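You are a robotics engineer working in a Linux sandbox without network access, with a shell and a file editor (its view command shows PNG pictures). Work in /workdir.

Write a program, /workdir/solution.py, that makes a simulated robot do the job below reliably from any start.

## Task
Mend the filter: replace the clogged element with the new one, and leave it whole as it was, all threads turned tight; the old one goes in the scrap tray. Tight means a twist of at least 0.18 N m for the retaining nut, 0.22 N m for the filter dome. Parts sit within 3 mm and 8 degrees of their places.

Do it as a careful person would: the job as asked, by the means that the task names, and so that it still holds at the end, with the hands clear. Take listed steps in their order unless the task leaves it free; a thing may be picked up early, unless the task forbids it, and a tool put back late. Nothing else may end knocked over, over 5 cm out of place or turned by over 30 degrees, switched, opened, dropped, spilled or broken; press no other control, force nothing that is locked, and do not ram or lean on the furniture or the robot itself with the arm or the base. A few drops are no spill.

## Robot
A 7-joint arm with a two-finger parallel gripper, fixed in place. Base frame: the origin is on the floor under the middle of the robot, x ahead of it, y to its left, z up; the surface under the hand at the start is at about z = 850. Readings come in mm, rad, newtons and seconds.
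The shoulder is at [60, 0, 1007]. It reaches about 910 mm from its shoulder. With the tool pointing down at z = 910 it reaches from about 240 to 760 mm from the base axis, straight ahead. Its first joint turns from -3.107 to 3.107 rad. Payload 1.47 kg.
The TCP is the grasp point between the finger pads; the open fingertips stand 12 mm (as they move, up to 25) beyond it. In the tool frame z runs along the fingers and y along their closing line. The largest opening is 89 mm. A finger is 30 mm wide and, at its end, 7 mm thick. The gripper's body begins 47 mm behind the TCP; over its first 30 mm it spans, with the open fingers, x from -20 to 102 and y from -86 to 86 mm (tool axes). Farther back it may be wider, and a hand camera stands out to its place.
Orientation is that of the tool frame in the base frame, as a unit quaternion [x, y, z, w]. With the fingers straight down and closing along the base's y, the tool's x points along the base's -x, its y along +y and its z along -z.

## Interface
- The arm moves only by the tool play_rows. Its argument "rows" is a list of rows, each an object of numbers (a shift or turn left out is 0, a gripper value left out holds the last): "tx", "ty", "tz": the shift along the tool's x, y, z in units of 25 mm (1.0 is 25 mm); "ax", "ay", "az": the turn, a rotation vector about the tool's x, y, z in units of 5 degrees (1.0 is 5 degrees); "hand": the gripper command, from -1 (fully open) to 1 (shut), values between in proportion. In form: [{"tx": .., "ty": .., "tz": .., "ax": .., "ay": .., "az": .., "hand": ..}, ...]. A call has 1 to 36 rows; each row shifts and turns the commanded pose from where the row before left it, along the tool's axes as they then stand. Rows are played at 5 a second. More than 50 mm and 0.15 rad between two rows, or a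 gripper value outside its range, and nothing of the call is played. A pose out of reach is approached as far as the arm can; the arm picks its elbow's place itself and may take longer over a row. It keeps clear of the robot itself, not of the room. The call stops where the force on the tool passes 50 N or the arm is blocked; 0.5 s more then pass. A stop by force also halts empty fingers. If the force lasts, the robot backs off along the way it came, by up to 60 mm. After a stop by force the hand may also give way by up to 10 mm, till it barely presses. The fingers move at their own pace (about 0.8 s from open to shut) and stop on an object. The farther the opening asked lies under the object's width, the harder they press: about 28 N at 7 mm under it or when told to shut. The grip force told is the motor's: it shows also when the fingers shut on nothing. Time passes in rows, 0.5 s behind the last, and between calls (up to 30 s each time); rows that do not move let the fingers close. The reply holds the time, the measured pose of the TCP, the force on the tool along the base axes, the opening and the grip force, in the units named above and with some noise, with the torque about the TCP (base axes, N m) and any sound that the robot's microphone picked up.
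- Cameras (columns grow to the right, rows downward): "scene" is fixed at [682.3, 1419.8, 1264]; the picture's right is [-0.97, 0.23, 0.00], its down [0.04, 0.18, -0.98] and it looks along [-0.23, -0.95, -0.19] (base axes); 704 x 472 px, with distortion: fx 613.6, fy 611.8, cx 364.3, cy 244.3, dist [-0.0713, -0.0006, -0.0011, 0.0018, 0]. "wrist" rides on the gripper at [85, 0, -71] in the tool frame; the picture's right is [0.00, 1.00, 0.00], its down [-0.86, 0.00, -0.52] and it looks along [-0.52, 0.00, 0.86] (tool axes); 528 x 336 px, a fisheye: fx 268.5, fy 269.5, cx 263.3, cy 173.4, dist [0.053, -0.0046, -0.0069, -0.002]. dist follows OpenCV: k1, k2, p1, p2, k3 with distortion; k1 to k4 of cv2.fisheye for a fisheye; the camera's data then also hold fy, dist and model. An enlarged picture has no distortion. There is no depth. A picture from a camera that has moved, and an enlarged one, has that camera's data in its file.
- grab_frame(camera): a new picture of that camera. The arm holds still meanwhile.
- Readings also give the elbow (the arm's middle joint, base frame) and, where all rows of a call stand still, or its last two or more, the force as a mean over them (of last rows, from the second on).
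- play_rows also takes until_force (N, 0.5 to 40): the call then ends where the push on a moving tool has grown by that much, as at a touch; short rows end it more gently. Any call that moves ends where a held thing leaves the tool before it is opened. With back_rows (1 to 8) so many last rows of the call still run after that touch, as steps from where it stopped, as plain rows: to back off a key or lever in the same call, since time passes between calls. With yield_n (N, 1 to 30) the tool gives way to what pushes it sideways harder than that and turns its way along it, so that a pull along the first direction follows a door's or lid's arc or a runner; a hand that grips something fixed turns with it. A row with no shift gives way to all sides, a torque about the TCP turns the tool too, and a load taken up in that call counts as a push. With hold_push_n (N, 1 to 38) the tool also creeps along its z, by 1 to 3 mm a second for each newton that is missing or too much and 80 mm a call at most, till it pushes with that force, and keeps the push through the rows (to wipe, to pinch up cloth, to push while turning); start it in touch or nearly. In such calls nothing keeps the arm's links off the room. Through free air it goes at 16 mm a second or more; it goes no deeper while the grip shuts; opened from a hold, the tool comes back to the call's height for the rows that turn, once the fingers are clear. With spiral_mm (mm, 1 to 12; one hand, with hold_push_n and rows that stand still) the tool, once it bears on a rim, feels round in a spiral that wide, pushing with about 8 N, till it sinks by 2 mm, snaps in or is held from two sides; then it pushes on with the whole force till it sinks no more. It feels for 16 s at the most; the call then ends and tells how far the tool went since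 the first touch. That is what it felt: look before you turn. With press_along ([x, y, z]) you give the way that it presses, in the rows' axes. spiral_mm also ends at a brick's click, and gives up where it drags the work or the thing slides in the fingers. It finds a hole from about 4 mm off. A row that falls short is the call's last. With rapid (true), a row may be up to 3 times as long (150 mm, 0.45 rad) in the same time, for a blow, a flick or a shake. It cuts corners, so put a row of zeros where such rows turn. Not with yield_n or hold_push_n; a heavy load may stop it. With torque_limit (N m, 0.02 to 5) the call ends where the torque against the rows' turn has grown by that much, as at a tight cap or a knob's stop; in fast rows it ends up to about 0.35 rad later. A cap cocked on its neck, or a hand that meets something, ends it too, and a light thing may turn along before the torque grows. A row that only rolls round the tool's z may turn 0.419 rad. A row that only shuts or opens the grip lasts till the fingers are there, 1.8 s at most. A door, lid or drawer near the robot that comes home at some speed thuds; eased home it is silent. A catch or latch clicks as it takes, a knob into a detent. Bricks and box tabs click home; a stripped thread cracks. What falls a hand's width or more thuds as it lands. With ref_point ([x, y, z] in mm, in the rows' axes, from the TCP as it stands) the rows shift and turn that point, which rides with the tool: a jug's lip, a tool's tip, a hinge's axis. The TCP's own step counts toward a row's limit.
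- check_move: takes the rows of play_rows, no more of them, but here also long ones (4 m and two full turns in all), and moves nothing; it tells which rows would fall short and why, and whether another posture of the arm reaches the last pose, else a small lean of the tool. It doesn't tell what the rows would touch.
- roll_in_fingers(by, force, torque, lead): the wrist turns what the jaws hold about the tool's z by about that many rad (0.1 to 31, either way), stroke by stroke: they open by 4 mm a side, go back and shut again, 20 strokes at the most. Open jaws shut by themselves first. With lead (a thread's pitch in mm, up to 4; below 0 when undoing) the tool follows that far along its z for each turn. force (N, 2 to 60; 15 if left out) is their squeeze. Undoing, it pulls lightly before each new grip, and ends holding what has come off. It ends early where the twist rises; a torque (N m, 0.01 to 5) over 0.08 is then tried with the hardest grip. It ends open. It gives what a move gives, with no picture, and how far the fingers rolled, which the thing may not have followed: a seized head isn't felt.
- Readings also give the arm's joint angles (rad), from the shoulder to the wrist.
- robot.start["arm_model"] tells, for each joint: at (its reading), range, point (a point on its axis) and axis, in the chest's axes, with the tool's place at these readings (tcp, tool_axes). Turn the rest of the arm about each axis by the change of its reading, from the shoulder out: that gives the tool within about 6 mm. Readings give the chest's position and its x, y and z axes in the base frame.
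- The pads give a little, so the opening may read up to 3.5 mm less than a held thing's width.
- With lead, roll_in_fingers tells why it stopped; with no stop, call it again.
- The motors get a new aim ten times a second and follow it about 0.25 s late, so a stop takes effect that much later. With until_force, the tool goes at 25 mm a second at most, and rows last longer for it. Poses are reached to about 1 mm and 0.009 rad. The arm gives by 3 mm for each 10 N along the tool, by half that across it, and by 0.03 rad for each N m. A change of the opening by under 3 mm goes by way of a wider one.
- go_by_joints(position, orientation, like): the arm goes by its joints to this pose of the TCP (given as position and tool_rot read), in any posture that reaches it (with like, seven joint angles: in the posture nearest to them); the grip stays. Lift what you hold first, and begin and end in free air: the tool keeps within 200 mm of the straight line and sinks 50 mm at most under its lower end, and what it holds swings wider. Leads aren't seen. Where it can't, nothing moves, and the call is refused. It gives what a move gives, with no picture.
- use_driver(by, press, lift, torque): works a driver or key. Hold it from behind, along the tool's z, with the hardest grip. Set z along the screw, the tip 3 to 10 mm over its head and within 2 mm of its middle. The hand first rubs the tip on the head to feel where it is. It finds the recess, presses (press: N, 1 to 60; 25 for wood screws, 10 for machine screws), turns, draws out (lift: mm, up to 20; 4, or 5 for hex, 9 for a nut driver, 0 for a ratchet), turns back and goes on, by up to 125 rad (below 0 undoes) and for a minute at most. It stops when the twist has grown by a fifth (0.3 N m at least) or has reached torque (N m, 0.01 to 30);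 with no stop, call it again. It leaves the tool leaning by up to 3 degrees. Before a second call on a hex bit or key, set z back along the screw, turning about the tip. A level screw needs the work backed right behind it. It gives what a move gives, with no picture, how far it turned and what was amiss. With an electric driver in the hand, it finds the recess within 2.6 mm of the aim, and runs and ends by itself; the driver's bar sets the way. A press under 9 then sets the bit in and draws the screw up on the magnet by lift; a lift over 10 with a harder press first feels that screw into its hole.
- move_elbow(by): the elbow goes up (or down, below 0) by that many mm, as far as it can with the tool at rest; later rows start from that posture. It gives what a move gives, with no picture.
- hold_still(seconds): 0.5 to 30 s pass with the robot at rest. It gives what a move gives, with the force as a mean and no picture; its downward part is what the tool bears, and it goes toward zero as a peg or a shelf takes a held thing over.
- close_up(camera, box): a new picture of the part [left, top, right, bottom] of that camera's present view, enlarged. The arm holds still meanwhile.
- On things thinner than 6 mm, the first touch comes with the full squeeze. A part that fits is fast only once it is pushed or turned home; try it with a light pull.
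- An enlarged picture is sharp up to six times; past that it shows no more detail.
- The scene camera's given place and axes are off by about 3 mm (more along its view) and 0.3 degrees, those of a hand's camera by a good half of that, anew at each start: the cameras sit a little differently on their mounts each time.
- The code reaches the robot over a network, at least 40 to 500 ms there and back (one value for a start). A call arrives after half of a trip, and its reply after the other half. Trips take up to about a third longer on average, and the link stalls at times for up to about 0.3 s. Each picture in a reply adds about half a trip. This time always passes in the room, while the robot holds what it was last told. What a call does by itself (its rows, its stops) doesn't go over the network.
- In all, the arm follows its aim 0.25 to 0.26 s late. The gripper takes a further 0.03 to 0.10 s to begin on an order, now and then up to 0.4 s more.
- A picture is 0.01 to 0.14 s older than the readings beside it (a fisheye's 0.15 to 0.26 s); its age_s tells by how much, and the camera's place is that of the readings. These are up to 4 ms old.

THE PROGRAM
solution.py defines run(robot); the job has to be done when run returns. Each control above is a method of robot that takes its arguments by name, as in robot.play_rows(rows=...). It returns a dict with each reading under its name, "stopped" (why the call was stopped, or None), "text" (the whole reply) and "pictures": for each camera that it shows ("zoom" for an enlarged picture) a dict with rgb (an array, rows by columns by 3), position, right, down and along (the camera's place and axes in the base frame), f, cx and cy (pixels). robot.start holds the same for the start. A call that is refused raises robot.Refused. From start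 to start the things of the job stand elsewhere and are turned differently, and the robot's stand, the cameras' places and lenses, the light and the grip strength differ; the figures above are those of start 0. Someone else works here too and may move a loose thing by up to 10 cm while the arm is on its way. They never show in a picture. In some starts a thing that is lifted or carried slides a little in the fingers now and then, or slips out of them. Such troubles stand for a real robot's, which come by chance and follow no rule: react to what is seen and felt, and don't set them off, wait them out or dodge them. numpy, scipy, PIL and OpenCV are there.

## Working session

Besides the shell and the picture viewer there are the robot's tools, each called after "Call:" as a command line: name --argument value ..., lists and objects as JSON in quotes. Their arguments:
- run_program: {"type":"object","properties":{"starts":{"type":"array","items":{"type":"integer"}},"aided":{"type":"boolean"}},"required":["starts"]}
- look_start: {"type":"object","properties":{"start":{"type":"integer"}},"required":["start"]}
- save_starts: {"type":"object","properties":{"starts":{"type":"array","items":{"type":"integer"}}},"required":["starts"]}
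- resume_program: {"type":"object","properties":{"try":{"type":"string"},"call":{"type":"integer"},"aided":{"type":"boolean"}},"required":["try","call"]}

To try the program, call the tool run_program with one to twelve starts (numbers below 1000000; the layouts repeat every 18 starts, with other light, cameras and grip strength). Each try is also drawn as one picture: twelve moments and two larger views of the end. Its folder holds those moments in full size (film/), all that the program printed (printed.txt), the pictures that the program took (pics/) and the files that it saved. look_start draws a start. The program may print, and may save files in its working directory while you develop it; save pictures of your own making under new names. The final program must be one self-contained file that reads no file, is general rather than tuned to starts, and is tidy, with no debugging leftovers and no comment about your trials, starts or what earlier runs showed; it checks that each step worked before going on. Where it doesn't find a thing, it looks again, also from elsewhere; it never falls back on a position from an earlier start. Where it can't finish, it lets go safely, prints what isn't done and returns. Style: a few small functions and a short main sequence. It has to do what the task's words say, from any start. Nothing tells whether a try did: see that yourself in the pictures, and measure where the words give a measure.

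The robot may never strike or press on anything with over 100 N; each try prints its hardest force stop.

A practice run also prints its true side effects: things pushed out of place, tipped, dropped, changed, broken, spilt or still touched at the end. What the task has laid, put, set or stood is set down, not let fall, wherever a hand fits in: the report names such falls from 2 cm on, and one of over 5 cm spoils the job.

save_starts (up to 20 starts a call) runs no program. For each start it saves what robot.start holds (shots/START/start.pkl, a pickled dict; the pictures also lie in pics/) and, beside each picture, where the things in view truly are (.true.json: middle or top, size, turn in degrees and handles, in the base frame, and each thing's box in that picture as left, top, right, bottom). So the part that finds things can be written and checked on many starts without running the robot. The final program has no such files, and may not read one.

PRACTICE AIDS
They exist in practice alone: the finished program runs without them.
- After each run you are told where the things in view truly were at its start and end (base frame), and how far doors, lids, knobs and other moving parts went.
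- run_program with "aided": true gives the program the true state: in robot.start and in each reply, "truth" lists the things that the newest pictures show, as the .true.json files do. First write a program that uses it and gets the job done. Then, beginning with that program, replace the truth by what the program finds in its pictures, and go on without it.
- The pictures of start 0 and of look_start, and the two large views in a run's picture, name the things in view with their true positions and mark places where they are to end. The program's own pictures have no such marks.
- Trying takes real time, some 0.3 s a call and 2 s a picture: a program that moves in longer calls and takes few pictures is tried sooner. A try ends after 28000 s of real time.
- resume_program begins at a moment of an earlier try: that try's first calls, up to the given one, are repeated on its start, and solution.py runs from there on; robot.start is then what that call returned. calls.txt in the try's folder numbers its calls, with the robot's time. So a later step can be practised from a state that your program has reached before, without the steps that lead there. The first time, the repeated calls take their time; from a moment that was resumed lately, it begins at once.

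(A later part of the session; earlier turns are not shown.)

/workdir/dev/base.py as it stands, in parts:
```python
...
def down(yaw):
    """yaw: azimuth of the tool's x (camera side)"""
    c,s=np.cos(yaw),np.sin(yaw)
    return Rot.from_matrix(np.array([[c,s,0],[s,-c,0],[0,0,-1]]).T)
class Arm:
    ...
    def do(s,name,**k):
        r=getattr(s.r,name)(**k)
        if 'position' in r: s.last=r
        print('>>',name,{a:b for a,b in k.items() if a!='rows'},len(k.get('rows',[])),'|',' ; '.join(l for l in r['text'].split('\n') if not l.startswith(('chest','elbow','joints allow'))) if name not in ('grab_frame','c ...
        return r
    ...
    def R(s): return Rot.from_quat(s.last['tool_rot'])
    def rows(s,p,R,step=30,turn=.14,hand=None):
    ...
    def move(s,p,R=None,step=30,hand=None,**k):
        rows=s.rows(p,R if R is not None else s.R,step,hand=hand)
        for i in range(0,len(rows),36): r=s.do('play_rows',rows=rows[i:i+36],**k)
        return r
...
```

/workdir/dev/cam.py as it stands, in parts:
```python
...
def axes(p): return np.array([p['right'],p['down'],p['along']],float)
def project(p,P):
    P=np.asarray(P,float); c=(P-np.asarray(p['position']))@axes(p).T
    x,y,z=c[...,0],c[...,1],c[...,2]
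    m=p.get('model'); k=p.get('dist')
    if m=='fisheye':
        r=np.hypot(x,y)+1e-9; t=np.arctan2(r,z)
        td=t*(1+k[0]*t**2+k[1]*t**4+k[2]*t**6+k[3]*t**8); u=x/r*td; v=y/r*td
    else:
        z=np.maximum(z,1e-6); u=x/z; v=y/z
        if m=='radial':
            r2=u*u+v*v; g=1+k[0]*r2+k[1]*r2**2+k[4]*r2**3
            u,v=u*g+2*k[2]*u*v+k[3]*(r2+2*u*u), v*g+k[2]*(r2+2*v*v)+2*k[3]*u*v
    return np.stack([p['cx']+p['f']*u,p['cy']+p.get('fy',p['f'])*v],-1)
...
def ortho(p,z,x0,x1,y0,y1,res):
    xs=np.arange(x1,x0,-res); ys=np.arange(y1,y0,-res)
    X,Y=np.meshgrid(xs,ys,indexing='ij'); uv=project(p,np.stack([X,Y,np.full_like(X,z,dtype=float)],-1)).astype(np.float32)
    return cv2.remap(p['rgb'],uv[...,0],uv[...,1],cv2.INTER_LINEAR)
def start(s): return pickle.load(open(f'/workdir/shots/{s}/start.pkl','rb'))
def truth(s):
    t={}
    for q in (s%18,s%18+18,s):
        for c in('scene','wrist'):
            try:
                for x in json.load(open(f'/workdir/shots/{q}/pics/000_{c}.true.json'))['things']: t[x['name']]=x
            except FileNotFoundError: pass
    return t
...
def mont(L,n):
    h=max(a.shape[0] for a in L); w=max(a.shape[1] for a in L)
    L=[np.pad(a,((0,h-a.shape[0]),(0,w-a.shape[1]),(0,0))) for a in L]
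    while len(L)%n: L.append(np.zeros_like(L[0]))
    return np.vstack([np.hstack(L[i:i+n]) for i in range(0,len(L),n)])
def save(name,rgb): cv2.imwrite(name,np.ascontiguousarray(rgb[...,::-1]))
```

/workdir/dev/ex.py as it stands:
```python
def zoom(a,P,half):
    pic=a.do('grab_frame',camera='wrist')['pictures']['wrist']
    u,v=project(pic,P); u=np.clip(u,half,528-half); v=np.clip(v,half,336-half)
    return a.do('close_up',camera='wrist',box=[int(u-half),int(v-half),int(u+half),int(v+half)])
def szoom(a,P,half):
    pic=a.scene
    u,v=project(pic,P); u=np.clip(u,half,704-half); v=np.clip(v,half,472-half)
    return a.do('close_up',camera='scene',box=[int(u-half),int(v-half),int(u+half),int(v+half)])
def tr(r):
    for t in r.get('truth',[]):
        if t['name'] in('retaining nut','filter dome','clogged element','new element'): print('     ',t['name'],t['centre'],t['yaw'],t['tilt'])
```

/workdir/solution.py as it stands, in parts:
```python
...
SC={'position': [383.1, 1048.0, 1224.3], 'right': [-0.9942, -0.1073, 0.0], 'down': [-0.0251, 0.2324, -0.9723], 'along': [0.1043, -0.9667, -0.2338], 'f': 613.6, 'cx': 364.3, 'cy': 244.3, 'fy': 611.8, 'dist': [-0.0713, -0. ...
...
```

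View /workdir/dev/o.png

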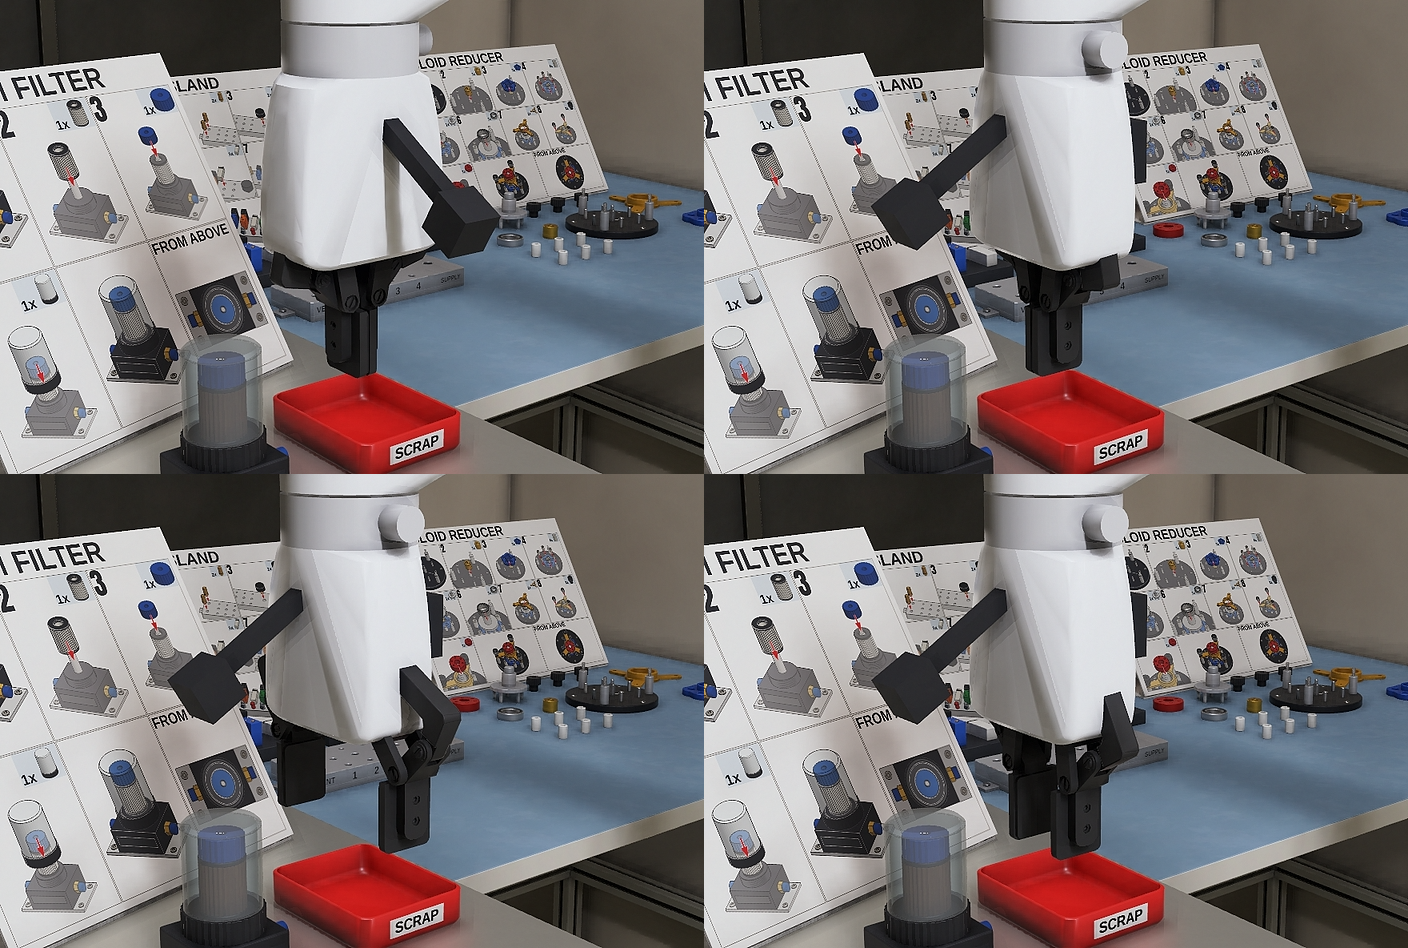

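```bash
cd /workdir/dev; cat > post0.py <<'E'
from cam import *
def polar(p,az,el):
    A,E=np.meshgrid(az,el)
    P=np.asarray(p['position'])+np.stack([np.cos(A)*np.cos(E),np.sin(A)*np.cos(E),np.sin(E)],-1)*100
    uv=project(p,P).astype(np.float32)
    ok=((P-p['position'])@p['along'])>(20 if p['model']=='fisheye' else 70)
    uv[~ok]=-10
    return cv2.remap(p['rgb'],uv[...,0],uv[...,1],cv2.INTER_LINEAR)
def corner(s):
    t=truth(s)['filter dome']; a=np.radians(t['yaw']+135); R=np.array([[np.cos(a),-np.sin(a)],[np.sin(a),np.cos(a)]])
    return np.array(t['centre'][:2])+R@[-353.5,28.5],R
if __name__=='__main__':
    L=[]
    for s in [0,1,2,5,7,8,9,13,14,17,18,22,23,31,34,15]:
        p=start(s)['pictures']['wrist']; c,R=corner(s)
        im=polar(p,np.radians(np.arange(180,-180,-.5)),np.radians(np.arange(-10,-88,-.5)))
        d=c-p['position'][:2]; u=int((180-np.degrees(np.arctan2(d[1],d[0])))*2)
        cv2.line(im,(u,0),(u,15),(0,255,0),1); cv2.putText(im,f'{s} {np.hypot(*d):.0f}',(5,20),0,0.6,(255,255,0),1)
        L.append(im)
    save('o.png',mont(L,2))
E
python3 post0.py
```

```text
(no output)
```

View /workdir/dev/o.png

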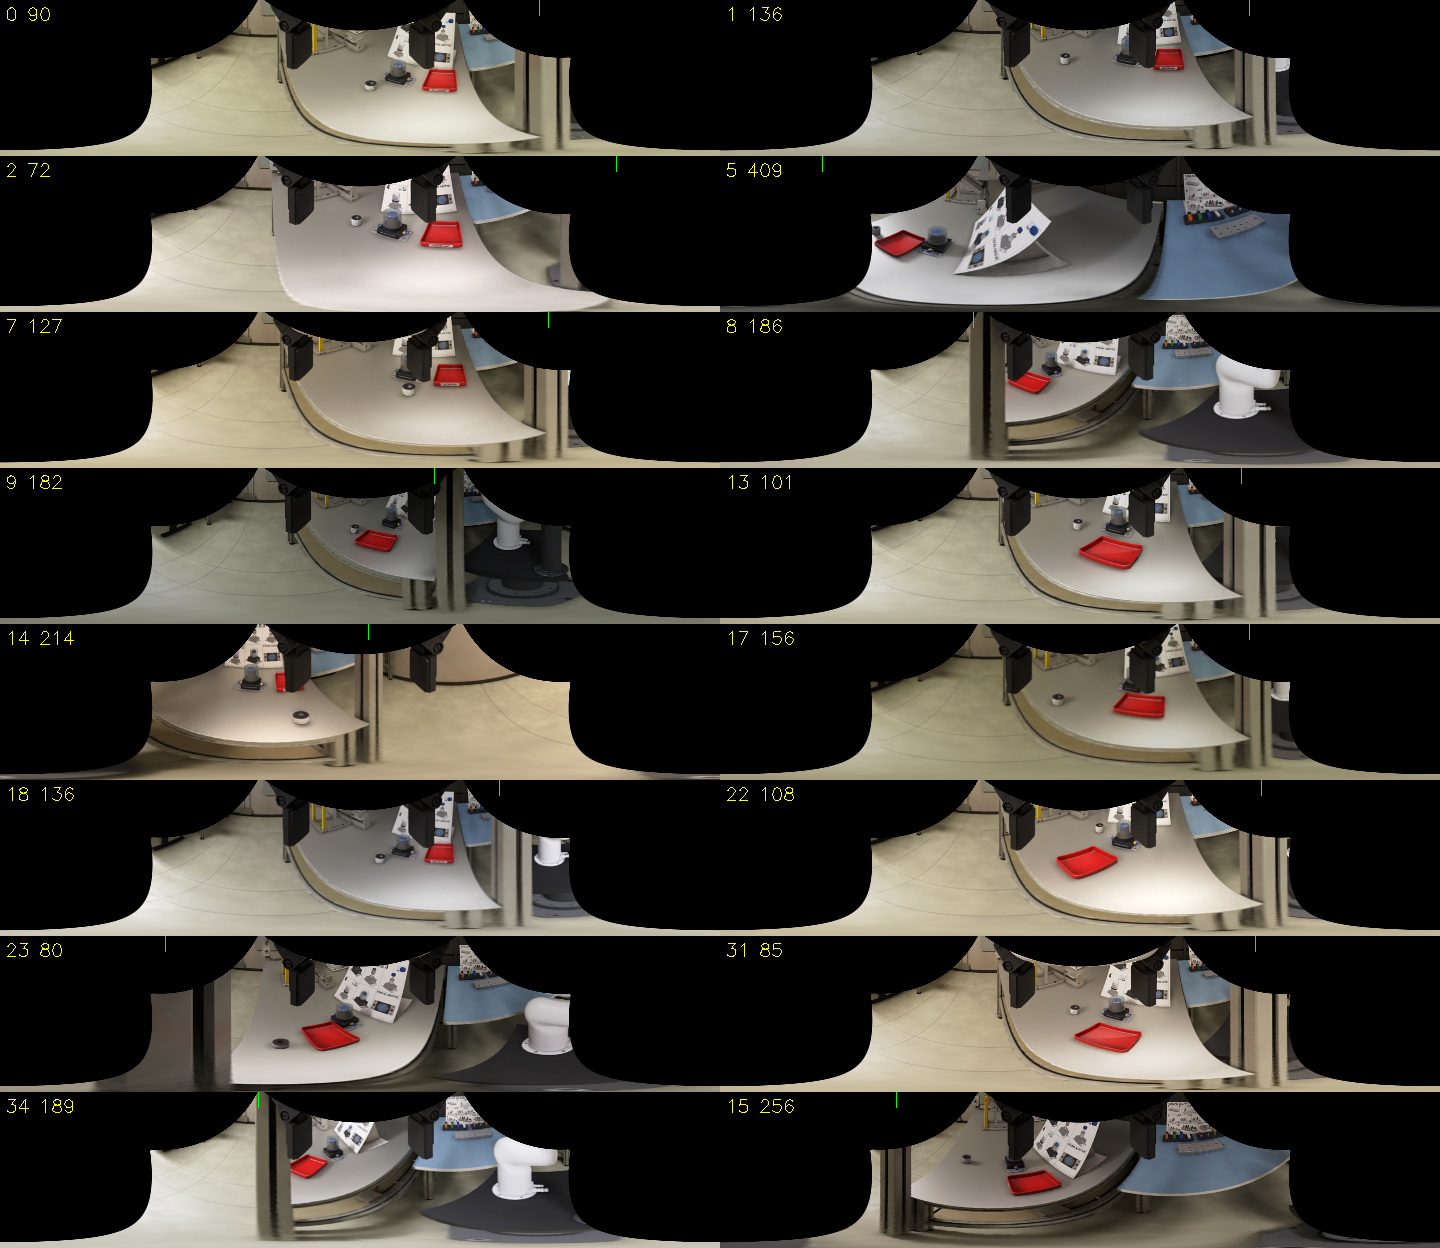

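```bash
cd /workdir/dev; cat > post1.py <<'E'
from post0 import *
def edges(p,xy,zs):
    """mean horizontal log-gradient along vertical lines at xy"""
    az=np.radians(np.arange(-180,180,.1)); el=np.radians(np.arange(-75,20,.5))
    im=polar(p,az,el).astype(np.float32).sum(2); ok=cv2.erode((im>0).astype(np.uint8),np.ones((3,15)))>0
    g=cv2.Sobel(cv2.GaussianBlur(np.log(im+30),(0,0),1),cv2.CV_32F,1,0)*ok
    d=xy-p['position'][:2]; r=np.hypot(d[...,0],d[...,1]); u=((np.degrees(np.arctan2(d[...,1],d[...,0]))+180)*10).round().astype(int)%3600
    e0=np.clip(((np.degrees(np.arctan2(zs[0]-p['position'][2],r))+75)*2).astype(int),0,len(el)); e1=np.clip(((np.degrees(np.arctan2(zs[1]-p['position'][2],r))+75)*2).astype(int),0,len(el))
    G=np.vstack([np.zeros((1,3600)),np.cumsum(g,0)]); N=np.vstack([np.zeros((1,3600)),np.cumsum(ok,0)])
    n=N[e1,u]-N[e0,u]
    return np.abs(G[e1,u]-G[e0,u])/np.maximum(n,1),n>8
X,Y=np.meshgrid(np.arange(150,-150,-.5),np.arange(150,-150,-.5),indexing='ij')
out=[]
for cam in('wrist','scene'):
    S=0;N=0
    for s in range(36):
        c,R=corner(s); p=start(s)['pictures'][cam]
        e,ok=edges(p,c+np.stack([X,Y],-1)@R.T,(870,1400)); S=S+np.sqrt(e)*ok;N=N+ok
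    m=S/np.maximum(N,3); m=np.clip((m-np.percentile(m,30))/(m.max()-np.percentile(m,30)),0,1)
    im=np.dstack([(m*255).astype(np.uint8)]*3)
    for g in range(0,600,100): im[g,::4]=(0,255,0); im[::4,g]=(0,255,0)
    out.append(im)
save('o.png',np.hstack(out))
E
python3 post1.py
```

```text
/workdir/dev/post0.py:5: RuntimeWarning: overflow encountered in cast
  uv=project(p,P).astype(np.float32)
```

View /workdir/dev/o.png

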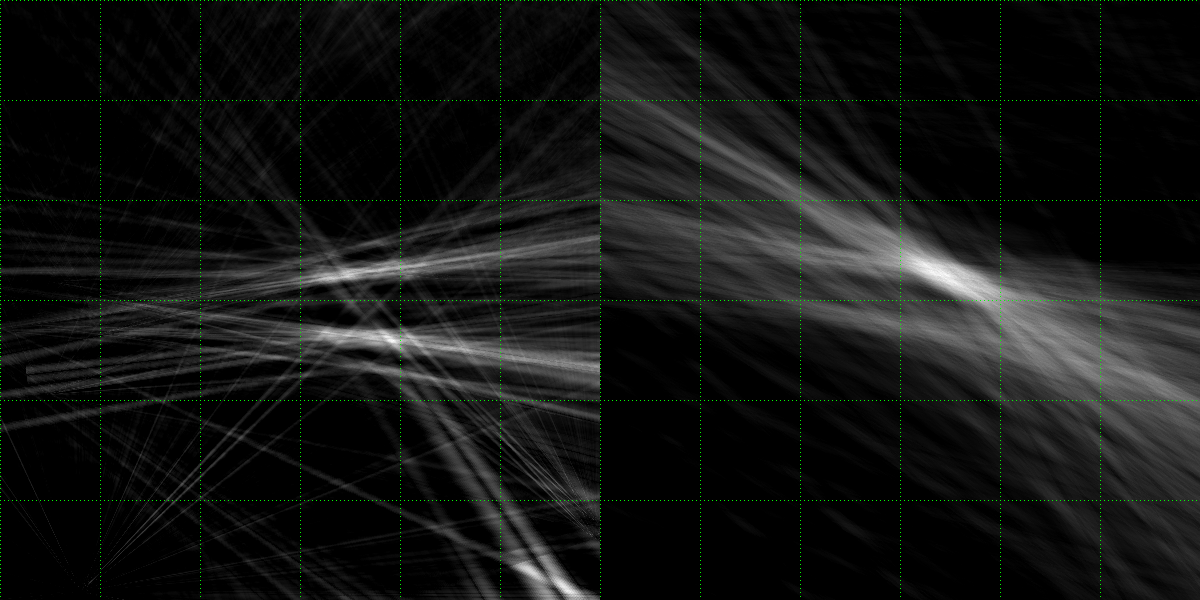

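```bash
cd /workdir/dev; sed -i 's/R@\[-353.5,28.5\]/R@[-355.5,-2.5]/' post0.py; cat base.py cam.py ex.py scene2.txt > ../solution.py; cat >> ../solution.py <<'E'
def run(robot):
    a=Arm(robot); a.scene=SC
    F=np.array([566,325,951.]); log=[]
    def q(name,**k): a.last=getattr(robot,name)(**k); return a.last
    def snap(tag,half=45):
        pic=a.wr; R=a.R.as_matrix()
        P=(F-a.p)@R
        u,v=project(pic,P); u=np.clip(u,half,528-half); v=np.clip(v,half,336-half)
        z=robot.close_up(camera='wrist',box=[int(u-half),int(v-half),int(u+half),int(v+half)])['pictures']['zoom']
        log.append((tag,{k:v for k,v in a.last.items() if k not in('pictures','truth')},z))
    w=dict(robot.start['pictures']['wrist']); R=a.R.as_matrix()
    w['position']=(w['position']-a.p)@R
    for k in('right','down','along'): w[k]=w[k]@R
    a.wr=w; print({k:v for k,v in w.items() if k!='rgb'})
    Y=down(np.radians(135)); T=F+[0,0,45]
    q('play_rows',rows=a.rows(T+[0,0,100],Y)); q('hold_still',seconds=.5); snap('high',30)
    q('play_rows',rows=a.rows(T,Y)); snap('go')
    q('hold_still',seconds=.5); snap('hold')
    for i in range(5): q('play_rows',rows=a.rows(T,Y)+[{},{}]); snap('fix')
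    for i in range(5): q('play_rows',rows=[{'tx':.016},{},{}]); snap('tiny')
    for i in range(4): q('play_rows',rows=[{'ax':.03},{},{}]); snap('tinyrot')
    for y in (180,90,45,0,-45,-90):
        q('play_rows',rows=a.rows(T,down(np.radians(y)))+[{},{}]); snap('yaw')
        print(a.last['joint angles'])
    pickle.dump(log,open('log.pkl','wb'))
E
```

```text
(no output)
```

Call:
run_program --starts '[2]'

```text
start 2: the program ran to its end; ended at 44 s after 47 calls; force stops 0; side effects: none; picture: runs/007_start2/film.png
truly, at the start (base frame, mm): new element middle [629.0, 427.0, 870.0], turned 125.0 degrees; retaining nut middle [566.0, 325.0, 943.0], turned -135.0 degrees; filter dome middle [566.0, 325.0, 922.0], turned -135.0 degrees; clogged element middle [566.0, 325.0, 916.0], turned -135.0 degrees; vac scrap top [484.0, 216.0, 854.0], turned -135.0 degrees; scrap tray middle [484.0, 216.0, 864.0], turned -135.0 degrees
truly, at the end (base frame, mm): new element middle [629.0, 427.0, 870.0], turned 125.0 degrees; retaining nut middle [566.0, 325.0, 943.0], turned -135.0 degrees; filter dome middle [566.0, 325.0, 922.0], turned -135.0 degrees; clogged element middle [566.0, 325.0, 916.0], turned -135.0 degrees; vac scrap top [484.0, 216.0, 854.0], turned -135.0 degrees; scrap tray middle [484.0, 216.0, 864.0], turned -135.0 degrees; leaflet middle [723.0, 155.0, 983.0], turned -119.0 degrees
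{'position': array([ 84.9,  -0.2, -70.7]), 'right': array([ 2.e-04,  1.e+00, -2.e-04]), 'down': array([-0.8558,  0.    , -0.5174]), 'along': array([-5.174e-01,  3.000e-04,  8.558e-01]), 'f': 268.5, 'cx': 263.3, 'cy': 173.4, 'fy': 269.5, 'dist': array([ 0.053 , -0.0046, -0.0069, -0.002 ]), 'model': 'fisheye', 'age_s': 0.182}
[0.621, 0.443, -0.065, 1.37, 0.026, 1.326, -2.588]
[0.791, 0.468, -0.297, 1.351, 0.133, 1.344, -1.075]
[0.892, 0.476, -0.44, 1.363, 0.209, 1.342, -0.34]
[0.965, 0.501, -0.541, 1.353, 0.246, 1.358, 0.428]
[1.061, 0.534, -0.689, 1.351, 0.337, 1.372, 1.159]
[1.126, 0.576, -0.798, 1.339, 0.407, 1.395, 1.916]
```

```bash
cd /workdir/dev; ls ../runs/007_start2; cat > an1.py <<'E'
from cam import *
from base import Rot,down
log=pickle.load(open('../runs/007_start2/log.pkl','rb')); L=[]
for tag,r,z in log:
    res=.1; o=ortho(z,951,546,586,305,345,res); L.append(o[::2,::2]); f=o.astype(np.float32)
    b=cv2.GaussianBlur(f[...,2]-f[...,0],(0,0),2); m=(b>b[150:250,100:130].mean()*.6).astype(np.uint8)
    # hole = non blue blob near the centre
    n,lab,st,c=cv2.connectedComponentsWithStats(1-m); k=1+np.argmin(np.hypot(*(c[1:]-200).T))
    x=586-c[k][1]*res; y=345-c[k][0]*res
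    R=Rot.from_quat(r['tool_rot']); cp=R.inv().apply(z['position']-r['position']); A=R.inv().apply(axes(z))
    print(tag,r['position'],np.round([x,y],2),st[k][4],'cam',cp.round(1),(A[0]*1000).round(1),(A[2]*1000).round(1),np.round(np.degrees(r['joint angles']),2))
save('o.png',mont(L,8))
E
python3 an1.py
```

```text
calls.txt
film
film.png
log.pkl
pics
printed.txt
solution.py
high [565.6, 325.1, 1095.0] [566.51 324.84] 98802 cam [ 84.9  -0.1 -70.7] [ 1.e-01  1.e+03 -5.e-01] [-5.171e+02  4.000e-01  8.559e+02] [  38.67   29.68   -9.91   55.92    4.7    94.71 -104.62]
go [566.7, 325.0, 995.3] [564.17 323.81] 3448 cam [ 84.8  -0.5 -70.4] [ 1.0000e-01  1.0001e+03 -5.0000e-01] [-5.164e+02  5.000e-01  8.563e+02] [  41.31   26.3   -11.69   77.58    5.39   76.72 -105.6 ]
hold [566.7, 324.7, 995.3] [564.47 323.85] 3501 cam [ 84.9  -0.3 -70.7] [-1.0e-01  1.0e+03 -1.2e+00] [-516.5    1.   856.3] [  41.31   26.3   -11.8    77.69    5.39   76.72 -105.6 ]
fix [565.6, 324.6, 996.1] [564.3  323.95] 3481 cam [ 84.8  -0.2 -70.8] [-4.e-01  1.e+03 -9.e-01] [-5.161e+02  6.000e-01  8.565e+02] [  41.42   26.13  -11.69   77.92    5.39   76.72 -105.48]
fix [565.6, 324.6, 996.2] [564.34 323.91] 3486 cam [ 84.8  -0.2 -70.8] [-3.0000e-01  1.0001e+03 -1.1000e+00] [-5.161e+02  8.000e-01  8.565e+02] [  41.42   26.13  -11.69   77.92    5.39   76.72 -105.48]
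fix [566.4, 325.6, 996.6] [564.27 323.86] 3491 cam [ 84.9  -0.2 -70.9] [-6.e-01  1.e+03  1.e-01] [-5.167e+02 -5.000e-01  8.562e+02] [  41.6    25.9   -11.8    78.21    5.1    76.09 -104.79]
fix [566.5, 325.7, 996.7] [564.29 323.88] 3521 cam [ 84.9  -0.4 -70.7] [ 1.0e-01  1.0e+03 -2.1e+00] [-516.7    1.8  856.1] [  41.31   26.3   -11.69   77.41    5.39   76.89 -105.48]
fix [566.1, 325.4, 996.1] [564.23 323.94] 3517 cam [ 85.1  -0.4 -70.8] [-5.0e-01  1.0e+03 -1.9e+00] [-516.9    1.3  856. ] [  41.31   26.18  -11.69   77.58    5.33   76.72 -105.48]
tiny [565.0, 325.1, 996.2] [564.33 323.94] 3466 cam [ 85.1  -0.1 -70.8] [-2.0e-01  1.0e+03 -1.8e+00] [-516.6    1.4  856.3] [  41.42   26.01  -11.57   77.98    5.33   76.6  -105.42]
tiny [565.1, 325.0, 996.2] [564.3  323.92] 3503 cam [ 85.3  -0.1 -70.8] [-2.0e-01  1.0e+03 -1.8e+00] [-516.6    1.4  856.3] [  41.42   26.01  -11.57   77.98    5.33   76.6  -105.42]
tiny [565.1, 325.0, 996.2] [564.29 323.92] 3499 cam [ 85.3  -0.1 -70.8] [-2.0e-01  1.0e+03 -1.8e+00] [-516.6    1.4  856.3] [  41.42   26.01  -11.57   77.98    5.33   76.6  -105.42]
tiny [563.8, 326.3, 996.3] [564.4 324. ] 3473 cam [ 84.7  -0.1 -70.6] [-1.0e-01  1.0e+03 -1.7e+00] [-516.6    1.5  856.2] [  41.48   25.9   -11.57   78.09    5.33   76.6  -105.31]
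tiny [563.8, 326.3, 996.2] [564.36 324.03] 3453 cam [ 84.7  -0.1 -70.6] [-1.0e-01  1.0e+03 -1.7e+00] [-516.6    1.5  856.2] [  41.48   25.9   -11.57   78.09    5.33   76.6  -105.31]
tinyrot [563.8, 326.3, 996.2] [564.36 324.04] 3463 cam [ 84.7  -0.1 -70.6] [-1.0e-01  1.0e+03 -1.7e+00] [-516.6    1.5  856.2] [  41.48   25.9   -11.57   78.09    5.33   76.6  -105.31]
tinyrot [563.8, 326.3, 996.2] [564.38 324.01] 3459 cam [ 84.7  -0.1 -70.6] [-1.0e-01  1.0e+03 -1.7e+00] [-516.6    1.5  856.2] [  41.48   25.9   -11.57   78.09    5.33   76.6  -105.31]
tinyrot [563.8, 326.3, 996.2] [564.39 324.02] 3458 cam [ 84.7  -0.1 -70.6] [-1.0e-01  1.0e+03 -1.7e+00] [-516.6    1.5  856.2] [  41.48   25.9   -11.57   78.09    5.33   76.6  -105.31]
tinyrot [563.8, 326.5, 996.5] [564.27 323.89] 3471 cam [ 84.6  -0.3 -70.5] [  -0.  1000.    -1.5] [-517.     1.3  856. ] [  41.31   26.41  -11.52   77.18    5.5    77.41 -105.42]
yaw [565.4, 324.6, 995.2] [565.84 323.32] 3722 cam [ 85.   -0.7 -70.9] [-2.e-01  1.e+03 -8.e-01] [-5.168e+02  6.000e-01  8.561e+02] [  35.58   25.38   -3.72   78.5     1.49   75.97 -148.28]
yaw [566.7, 325.2, 996.2] [563.22 325.  ] 3492 cam [ 84.9  -0.2 -70.8] [-2.e-01  1.e+03 -6.e-01] [-5.168e+02  6.000e-01  8.562e+02] [ 45.32  26.81 -17.02  77.41   7.62  77.01 -61.59]
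yaw [565.6, 325.4, 996.5] [563.93 326.25] 4282 cam [ 84.7   0.1 -70.6] [ 8.0e-01  1.0e+03 -1.3e+00] [-516.7    1.5  856.1] [ 51.11  27.27 -25.21  78.09  11.97  76.89 -19.48]
yaw [565.8, 325.0, 995.7] [566.05 323.57] 82758 cam [ 85.    0.6 -71. ] [ 8.e-01  1.e+03 -2.e-01] [-5.168e+02  6.000e-01  8.561e+02] [ 55.29  28.71 -31.    77.52  14.09  77.81  24.52]
yaw [566.4, 324.6, 996.4] [566.44 326.84] 4130 cam [ 85.2   0.3 -70.8] [ 5.e-01  1.e+03 -1.e-01] [-5.158e+02  3.000e-01  8.567e+02] [ 60.79  30.6  -39.48  77.41  19.31  78.61  66.41]
yaw [566.9, 325.7, 995.3] [567.31 325.83] 4195 cam [ 85.    0.2 -70.7] [1.0e-01 1.0e+03 2.1e+00] [-516.9   -1.8  856. ] [ 64.52  33.   -45.72  76.72  23.32  79.93 109.78]
```

View /workdir/dev/o.png

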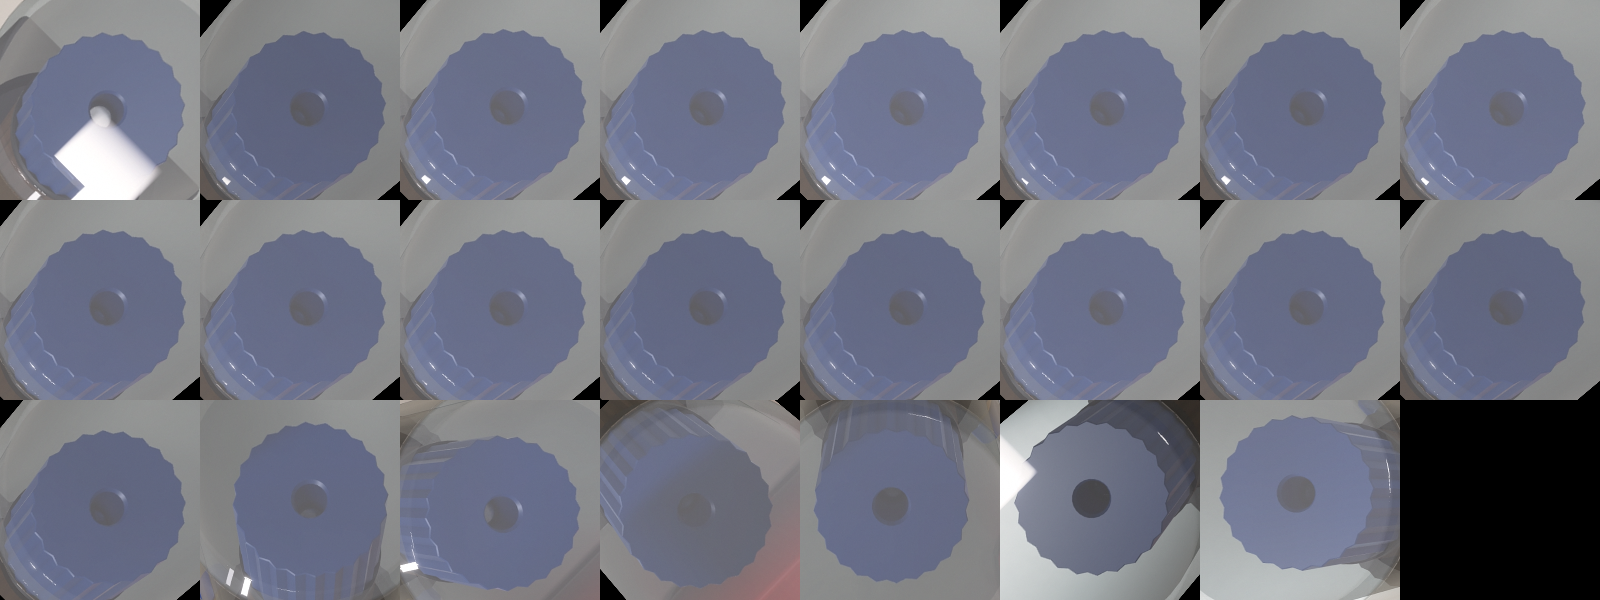

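```bash
cd /workdir/dev; cat > kin.py <<'E'
from scipy.optimize import least_squares
class Kin:
    def __init__(s,st):
        m=st['arm_model']; s.at=np.array(m['at']); s.lim=np.array(m['range']); o=np.array(st['chest position'])
        s.pt=np.array(m['point'])+o; s.ax=np.array(m['axis']); s.ax/=np.linalg.norm(s.ax,axis=1,keepdims=True); s.tcp=np.array(m['tcp'])+o; s.R0=np.array(m['tool_axes']).T
    def fk(s,q):
        Rs=Rot.from_rotvec(s.ax*(np.asarray(q)-s.at)[:,None]).as_matrix(); R=np.eye(3); t=np.zeros(3); P=[]
        for Ri,p in zip(Rs,s.pt):
            P.append(R@p+t); t=t+R@(p-Ri@p); R=R@Ri
        return np.array(P+[R@s.tcp+t]),R@s.R0
    def swivel(s,P):
        u=P[5]-P[1]; u/=np.linalg.norm(u); l=np.cross([0,0,1],u); l/=np.linalg.norm(l); e=P[3]-P[1]
        return np.arctan2(e@l,e@np.cross(u,l))
    def ik(s,p,R,sw):
        az=np.arctan2(p[1],p[0]-60); Rm=R.as_matrix(); yaw=np.arctan2(Rm[1,0],Rm[0,0])
        q0=np.clip([az+sw,.5,-sw*1.5,1.3,0,1.4,(az-yaw+np.pi)%(2*np.pi)-np.pi],s.lim[:,0]+.02,s.lim[:,1]-.02)
        def f(q):
            P,Rq=s.fk(q); return np.r_[P[7]-p,200*Rot.from_matrix(Rq@Rm.T).as_rotvec(),100*(s.swivel(P)-sw)]
        r=least_squares(f,q0,bounds=s.lim.T,max_nfev=60); return r.x,np.abs(r.fun).max()
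E
cat > pipe1.py <<'E'
def hand(mm): return float(np.clip(1-2*mm/89,-1,1))
def settle(a,p,R):
    for i in range(4):
        if np.linalg.norm((a.p-p)[:2])<.6 and abs(a.p[2]-p[2])<1 and (a.R*R.inv()).magnitude()<.009: return
        a.do('play_rows',rows=a.rows(p,R,hand=a.h)+[{}])
def go(a,p,R,sw=-.5):
    q,e=a.k.ik(np.array(p,float),R,sw); print('ik',q.round(3),e)
    a.do('go_by_joints',position=[float(v) for v in p],orientation=[float(v) for v in R.as_quat()],like=[float(v) for v in q])
def mv(a,p,R=None,step=30,**k): return a.move(np.array(p,float),R,step,hand=a.h,**k)
def grip(a,mm): a.h=hand(mm); return a.grip(mm)
def look(a,P,half=60):
    pic=dict(a.wr); R=a.R.as_matrix(); u,v=project(pic,(np.array(P)-a.p)@R); u=np.clip(u,half,528-half); v=np.clip(v,half,336-half)
    r=a.do('close_up',camera='wrist',box=[int(u-half),int(v-half),int(u+half),int(v+half)]); tr(r); return r
def setup(robot):
    a=Arm(robot); a.scene=SC; a.k=Kin(ST); a.h=-1
    a.wr={'position':np.array([84.9,-.2,-70.7]),'right':[0,1,0],'down':[-.8558,0,-.5174],'along':[-.5174,0,.8558],'f':268.5,'cx':263.3,'cy':173.4,'fy':269.5,'dist':[0.053,-0.0046,-0.0069,-0.002],'model':'fisheye'}
    return a
def V(xy,z): return np.array([xy[0],xy[1],z],float)
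F=(565.6,325.2); D=(450,430); N=(530,470); E=(629,427); TR=(484,216)
Y=down(np.radians(100))
def unscrew(a,lead):
    for i in range(3):
        r=a.do('roll_in_fingers',by=-31,lead=-lead,force=20)
        tr(szoom(a,V(F,940),50))
        if r['stopped']: break
    a.h=1.
def park(a,xy,z,w):
    go(a,V(xy,1040),Y); a.do('hold_still',seconds=1); look(a,a.p,100)
    mv(a,V(xy,z+12),Y); mv(a,V(xy,z-10),Y,step=2,until_force=4); grip(a,w); mv(a,V(xy,z+65),Y); look(a,V(xy,z),70); mv(a,V(xy,1030),Y)
E
python3 - <<'E'
from cam import *
d=start(2); open('scene2.txt','a').write('ST='+repr({k:d[k] for k in('arm_model','chest position')})+'\n')
E
cat base.py cam.py ex.py scene2.txt kin.py pipe1.py > ../solution.py; cat >> ../solution.py <<'E'
def run(robot):
    a=setup(robot)
    grip(a,70)
    go(a,V(F,1010),Y); settle(a,V(F,1010),Y)
    mv(a,V(F,940),Y,15); settle(a,V(F,940),Y)
    unscrew(a,2)
    look(a,a.p,100)
    mv(a,V(F,1040),step=10)
    park(a,D,906,75)
    grip(a,44)
    go(a,V(F,1000),Y); look(a,V(F,940))
    mv(a,V(F,961),Y,15); settle(a,V(F,961),Y)
    look(a,V(F,940),80)
    unscrew(a,1)
    look(a,a.p,80)
    mv(a,V(F,1020),step=10); look(a,V(F,940))
    park(a,N,875,44)
    go(a,V(F,990),Y); look(a,V(F,930))
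    mv(a,V(F,930),Y,15); settle(a,V(F,930),Y)
    grip(a,0); look(a,a.p,90)
    mv(a,V(F,1020),step=10); tr(szoom(a,V(F,930),40))
    park(a,TR,888,44)
    go(a,V(F,990),Y); look(a,V(F,930),60); look(a,V(F,945),44)
    szoom(a,V(F,920),40)
E
```

```text
(no output)
```

Call:
run_program --starts '[2]' --aided true

```text
start 2: the program crashed; ended at 168 s after 34 calls; force stops 5, the hardest at 65 N; side effects: vac dome is still touched; picture: runs/008_start2/film.png
truly, at the start (base frame, mm): new element middle [629.0, 427.0, 870.0], turned 125.0 degrees; retaining nut middle [566.0, 325.0, 943.0], turned -135.0 degrees; filter dome middle [566.0, 325.0, 922.0], turned -135.0 degrees; clogged element middle [566.0, 325.0, 916.0], turned -135.0 degrees; vac scrap top [484.0, 216.0, 854.0], turned -135.0 degrees; scrap tray middle [484.0, 216.0, 864.0], turned -135.0 degrees
truly, at the end (base frame, mm): new element middle [629.0, 427.0, 870.0], turned 125.0 degrees; retaining nut middle [566.0, 325.0, 944.0], turned 4.0 degrees; filter dome middle [566.0, 325.0, 928.0], turned 146.0 degrees; clogged element middle [566.0, 325.0, 916.0], turned -140.0 degrees; vac scrap top [484.0, 216.0, 854.0], turned -135.0 degrees; scrap tray middle [484.0, 216.0, 864.0], turned -135.0 degrees; leaflet middle [723.0, 155.0, 983.0], turned -119.0 degrees
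, 0.543, 0.841, 1.477, -0.398, 1.311, -0.911] ; stops so far: 5, the hardest at 65 N ; fingers rolled: 0.0 ; strokes: 0 ; stopped: the jaws are shut, and hold nothing
>> close_up {'camera': 'scene', 'box': [233, 275, 333, 375]} 0 | 
      new element [629.0, 427.0, 870.0] 125.0 0
      retaining nut [566.0, 325.0, 944.0] 4.0 0
      filter dome [566.0, 325.0, 928.0] 146.0 0
      clogged element [566.0, 325.0, 916.0] -140.0 0
>> close_up {'camera': 'wrist', 'box': [183, 176, 343, 336]} 0 | 
      new element [629.0, 427.0, 870.0] 125.0 0
      retaining nut [566.0, 325.0, 944.0] 4.0 0
      filter dome [566.0, 325.0, 928.0] 146.0 0
      clogged element [566.0, 325.0, 916.0] -140.0 0
>> play_rows {} 6 | t: 167.6 ; position: [547.8, 327.0, 971.3] ; tool_rot: [0.643, 0.766, -0.003, -0.006] ; force: [-0.1, -0.2, 0.3] ; wrist_torque: [-0.01, 0.0, -0.01] ; opening: 28.0 ; gripper_force: 19.9 ; joint angles: [-0.042, 0.543, 0.841, 1.478, -0.398, 1.311, -0.911] ; stops so far: 5, the hardest at 65 N ; stopped in row 1: the held thing left the tool; the commanded pose is now the measured one
>> close_up {'camera': 'wrist', 'box': [238, 161, 358, 281]} 0 | 
      new element [629.0, 427.0, 870.0] 125.0 0
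      retaining nut [566.0, 325.0, 944.0] 4.0 0
      filter dome [566.0, 325.0, 928.0] 146.0 0
      clogged element [566.0, 325.0, 916.0] -140.0 0
ik [ 0.749  0.951  0.167  0.4   -0.139  1.787 -0.93 ] 1.0734048796601885
Traceback (most recent call last):
  File "solution.py", line 163, in run
    park(a,N,875,44)
    ~~~~^^^^^^^^^^^^
  File "solution.py", line 145, in park
    go(a,V(xy,1040),Y); a.do('hold_still',seconds=1); look(a,a.p,100)
    ~~^^^^^^^^^^^^^^^^
  File "solution.py", line 125, in go
    a.do('go_by_joints',position=[float(v) for v in p],orientation=[float(v) for v in R.as_quat()],like=[float(v) for v in q])
    ~~~~^^^^^^^^^^^^^^^^^^^^^^^^^^^^^^^^^^^^^^^^^^^^^^^^^^^^^^^^^^^^^^^^^^^^^^^^^^^^^^^^^^^^^^^^^^^^^^^^^^^^^^^^^^^^^^^^^^^^^^
  File "solution.py", line 10, in do
    r=getattr(s.r,name)(**k)
Refused: it found no way there; nothing moved
```

```bash
cd /workdir; grep -E '^>>|dome|^ik' runs/008_start2/printed.txt | grep -v close_up| sed 's/wrist_torque/tq/; s/gripper_force/gf/; s/joint angles/q/' | cut -c1-420 | head -24
```

```text
>> play_rows {} 1 | t: 1.2 ; position: [341.9, 410.0, 1136.4] ; tool_rot: [0.0, 1.0, 0.0, 0.0] ; force: [1.0, -1.0, 0.5] ; mean force: [-0.1, 0.24, -0.17] ; tq: [0.02, -0.03, -0.01] ; opening: 70.0 ; gf: 0.0 ; q: [0.967, 0.103, 0.002, 1.431, 0.0, 1.607, -2.173]
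ik [-0.022  0.596  0.881  1.303 -0.452  1.445 -0.92 ] 1.2505552149377763e-12
>> go_by_joints {'position': [565.6, 325.2, 1010.0], 'orientation': [0.6427876096865394, 0.766044443118978, 0.0, 0.0], 'like': [-0.022375544175366833, 0.5959866919215621, 0.8810819291468872, 1.303495479460272, -0.4517520405303648, 1.4446622509472247, -0.9196420305812131]} 0 | t: 3.5 ; position: [565.9, 324.9, 1010.2] ; tool_rot: [0.642, 0.767, 0.001, 0.0] ; force: [0.2, 0.2, 0.0] ; tq: [-0.04, 0.01, 0.0] ; opening: 7
>> play_rows {} 5 | t: 5.1 ; position: [565.6, 324.9, 939.3] ; tool_rot: [0.645, 0.764, 0.0, 0.001] ; force: [0.6, 0.0, 0.5] ; tq: [-0.01, 0.01, 0.03] ; opening: 70.0 ; gf: 0.0 ; q: [-0.031, 0.609, 0.82, 1.478, -0.457, 1.253, -0.897]
>> roll_in_fingers {'by': -31, 'lead': -2, 'force': 20} 0 | t: 76.2 ; position: [566.0, 325.7, 944.7] ; tool_rot: [-0.345, 0.939, -0.003, 0.007] ; force: [0.0, 1.3, 0.3] ; mean force: [0.05, -0.19, 0.08] ; tq: [0.0, 0.01, 0.0] ; opening: 65.7 ; gf: 0.1 ; q: [-0.058, 0.613, 0.862, 1.48, -0.487, 1.258, -2.985] ; fingers rolled: -14.678 ; strokes: 7
      filter dome [566.0, 325.0, 927.0] -14.0 0
>> roll_in_fingers {'by': -31, 'lead': -2, 'force': 20} 0 | t: 135.2 ; position: [564.4, 322.3, 950.1] ; tool_rot: [0.764, 0.645, -0.003, 0.004] ; force: [0.2, -0.2, -0.2] ; mean force: [-0.26, -0.39, 0.16] ; tq: [0.04, 0.01, 0.02] ; opening: 66.6 ; gf: 0.1 ; q: [0.279, 0.483, 0.38, 1.473, -0.195, 1.227, -0.717] ; fingers rolled: -6.161 ; strokes: 6 ; stopped: it turns too hard, or the strokes slip, at about 0.99 N m
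      filter dome [566.0, 325.0, 928.0] -26.0 0
      filter dome [566.0, 325.0, 928.0] -26.0 0
>> play_rows {} 9 | t: 137.4 ; position: [565.1, 321.7, 958.1] ; tool_rot: [0.763, 0.646, -0.011, 0.006] ; force: [4.4, 2.7, 0.5] ; tq: [0.04, -0.03, -0.03] ; opening: 52.5 ; gf: 27.6 ; q: [0.286, 0.492, 0.379, 1.433, -0.197, 1.274, -0.717] ; stops so far: 1, the hardest at 50 N ; stopped in row 5: the force on the tool passed its limit at 50 N (the readings are from after the stop); the commanded pose is now the mea
ik [ 0.156  0.534  0.969  1.336 -0.434  1.491 -0.655] 2.2737367544323206e-13
>> go_by_joints {'position': [450.0, 430.0, 1040.0], 'orientation': [0.6427876096865394, 0.766044443118978, 0.0, 0.0], 'like': [0.15635993037325666, 0.5339320234896534, 0.9689772099593554, 1.336007824425639, -0.43443687735360137, 1.4908551617068675, -0.6545225146145776]} 0 | t: 138.6 ; position: [564.1, 322.7, 960.6] ; tool_rot: [0.753, 0.658, -0.017, 0.016] ; force: [2.1, -1.0, 0.3] ; tq: [-0.05, -0.23, -0.01] ; ope
>> hold_still {'seconds': 1} 0 | t: 140.2 ; position: [564.2, 322.9, 960.4] ; tool_rot: [0.753, 0.658, -0.017, 0.017] ; force: [2.9, 0.6, 0.9] ; mean force: [2.46, -0.24, 1.05] ; tq: [-0.02, -0.19, 0.01] ; opening: 52.5 ; gf: 27.1 ; q: [0.239, 0.513, 0.464, 1.414, -0.267, 1.302, -0.705] ; stops so far: 2, the hardest at 54 N
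      filter dome [564.0, 322.0, 931.0] -15.0 5
>> play_rows {} 6 | t: 141.8 ; position: [542.8, 358.2, 962.0] ; tool_rot: [0.715, 0.697, 0.023, 0.036] ; force: [-2.2, 19.9, 2.8] ; tq: [0.18, -0.19, 0.35] ; opening: 29.7 ; gf: 2.2 ; q: [0.269, 0.45, 0.496, 1.527, -0.302, 1.178, -0.717] ; stops so far: 3, the hardest at 65 N ; stopped in row 4: the force on the tool passed its limit at 65 N (the readings are from after the stop); the commanded pose is now the measu
>> play_rows {'until_force': 4} 36 | t: 142.7 ; position: [544.0, 351.5, 961.2] ; tool_rot: [0.722, 0.691, 0.015, 0.032] ; force: [-1.8, -0.3, -1.0] ; tq: [0.02, 0.01, -0.03] ; opening: 0.0 ; gf: 22.7 ; q: [0.265, 0.454, 0.489, 1.517, -0.29, 1.197, -0.716] ; stops so far: 3, the hardest at 65 N ; stopped in row 1: the force on the tool changed by as much as was asked; the commanded pose now lies on the row's line, as
>> play_rows {'until_force': 4} 32 | t: 149.8 ; position: [506.6, 390.0, 929.5] ; tool_rot: [0.689, 0.724, 0.005, 0.018] ; force: [0.3, -0.1, -0.4] ; tq: [-0.01, -0.02, -0.02] ; opening: 0.0 ; gf: 22.9 ; q: [0.316, 0.485, 0.52, 1.567, -0.295, 1.15, -0.714] ; stops so far: 3, the hardest at 65 N
>> play_rows {} 1 | t: 151.4 ; position: [507.8, 389.2, 929.5] ; tool_rot: [0.689, 0.724, 0.005, 0.018] ; force: [-0.4, 0.3, 0.2] ; mean force: [0.01, -0.05, 0.13] ; tq: [-0.02, 0.01, -0.01] ; opening: 74.4 ; gf: 0.1 ; q: [0.314, 0.487, 0.52, 1.566, -0.295, 1.15, -0.717] ; stops so far: 3, the hardest at 65 N
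>> play_rows {} 3 | t: 152.7 ; position: [448.7, 429.1, 971.5] ; tool_rot: [0.641, 0.767, 0.003, -0.001] ; force: [-0.2, -0.1, -0.8] ; tq: [-0.02, 0.0, -0.01] ; opening: 74.4 ; gf: 0.2 ; q: [0.358, 0.422, 0.593, 1.552, -0.243, 1.239, -0.759] ; stops so far: 3, the hardest at 65 N
      filter dome [569.0, 323.0, 930.0] 154.0 6
>> play_rows {} 2 | t: 154.2 ; position: [450.0, 430.7, 1029.9] ; tool_rot: [0.644, 0.765, -0.001, 0.001] ; force: [0.1, 0.4, -0.1] ; tq: [0.03, -0.01, -0.01] ; opening: 74.4 ; gf: 0.0 ; q: [0.387, 0.424, 0.597, 1.375, -0.237, 1.415, -0.763] ; stops so far: 3, the hardest at 65 N
>> play_rows {} 1 | t: 155.5 ; position: [450.0, 430.7, 1029.6] ; tool_rot: [0.645, 0.764, -0.002, 0.001] ; force: [0.7, -0.2, -0.4] ; mean force: [-0.01, -0.19, -0.23] ; tq: [-0.01, -0.04, -0.01] ; opening: 43.6 ; gf: 0.0 ; q: [0.387, 0.426, 0.595, 1.374, -0.237, 1.417, -0.761] ; stops so far: 3, the hardest at 65 N
ik [-0.033  0.599  0.884  1.332 -0.457  1.418 -0.914] 3.410605131648481e-13
>> go_by_joints {'position': [565.6, 325.2, 1000.0], 'orientation': [0.6427876096865394, 0.766044443118978, 0.0, 0.0], 'like': [-0.03258093444917998, 0.5992064761675092, 0.8841870908168321, 1.3321885714421193, -0.4571322859176223, 1.418090651249465, -0.914061593135096]} 0 | t: 157.6 ; position: [564.9, 326.1, 1000.1] ; tool_rot: [0.642, 0.767, -0.001, -0.001] ; force: [0.9, -1.1, -0.1] ; tq: [0.04, -0.01, -0.03] ; op
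```

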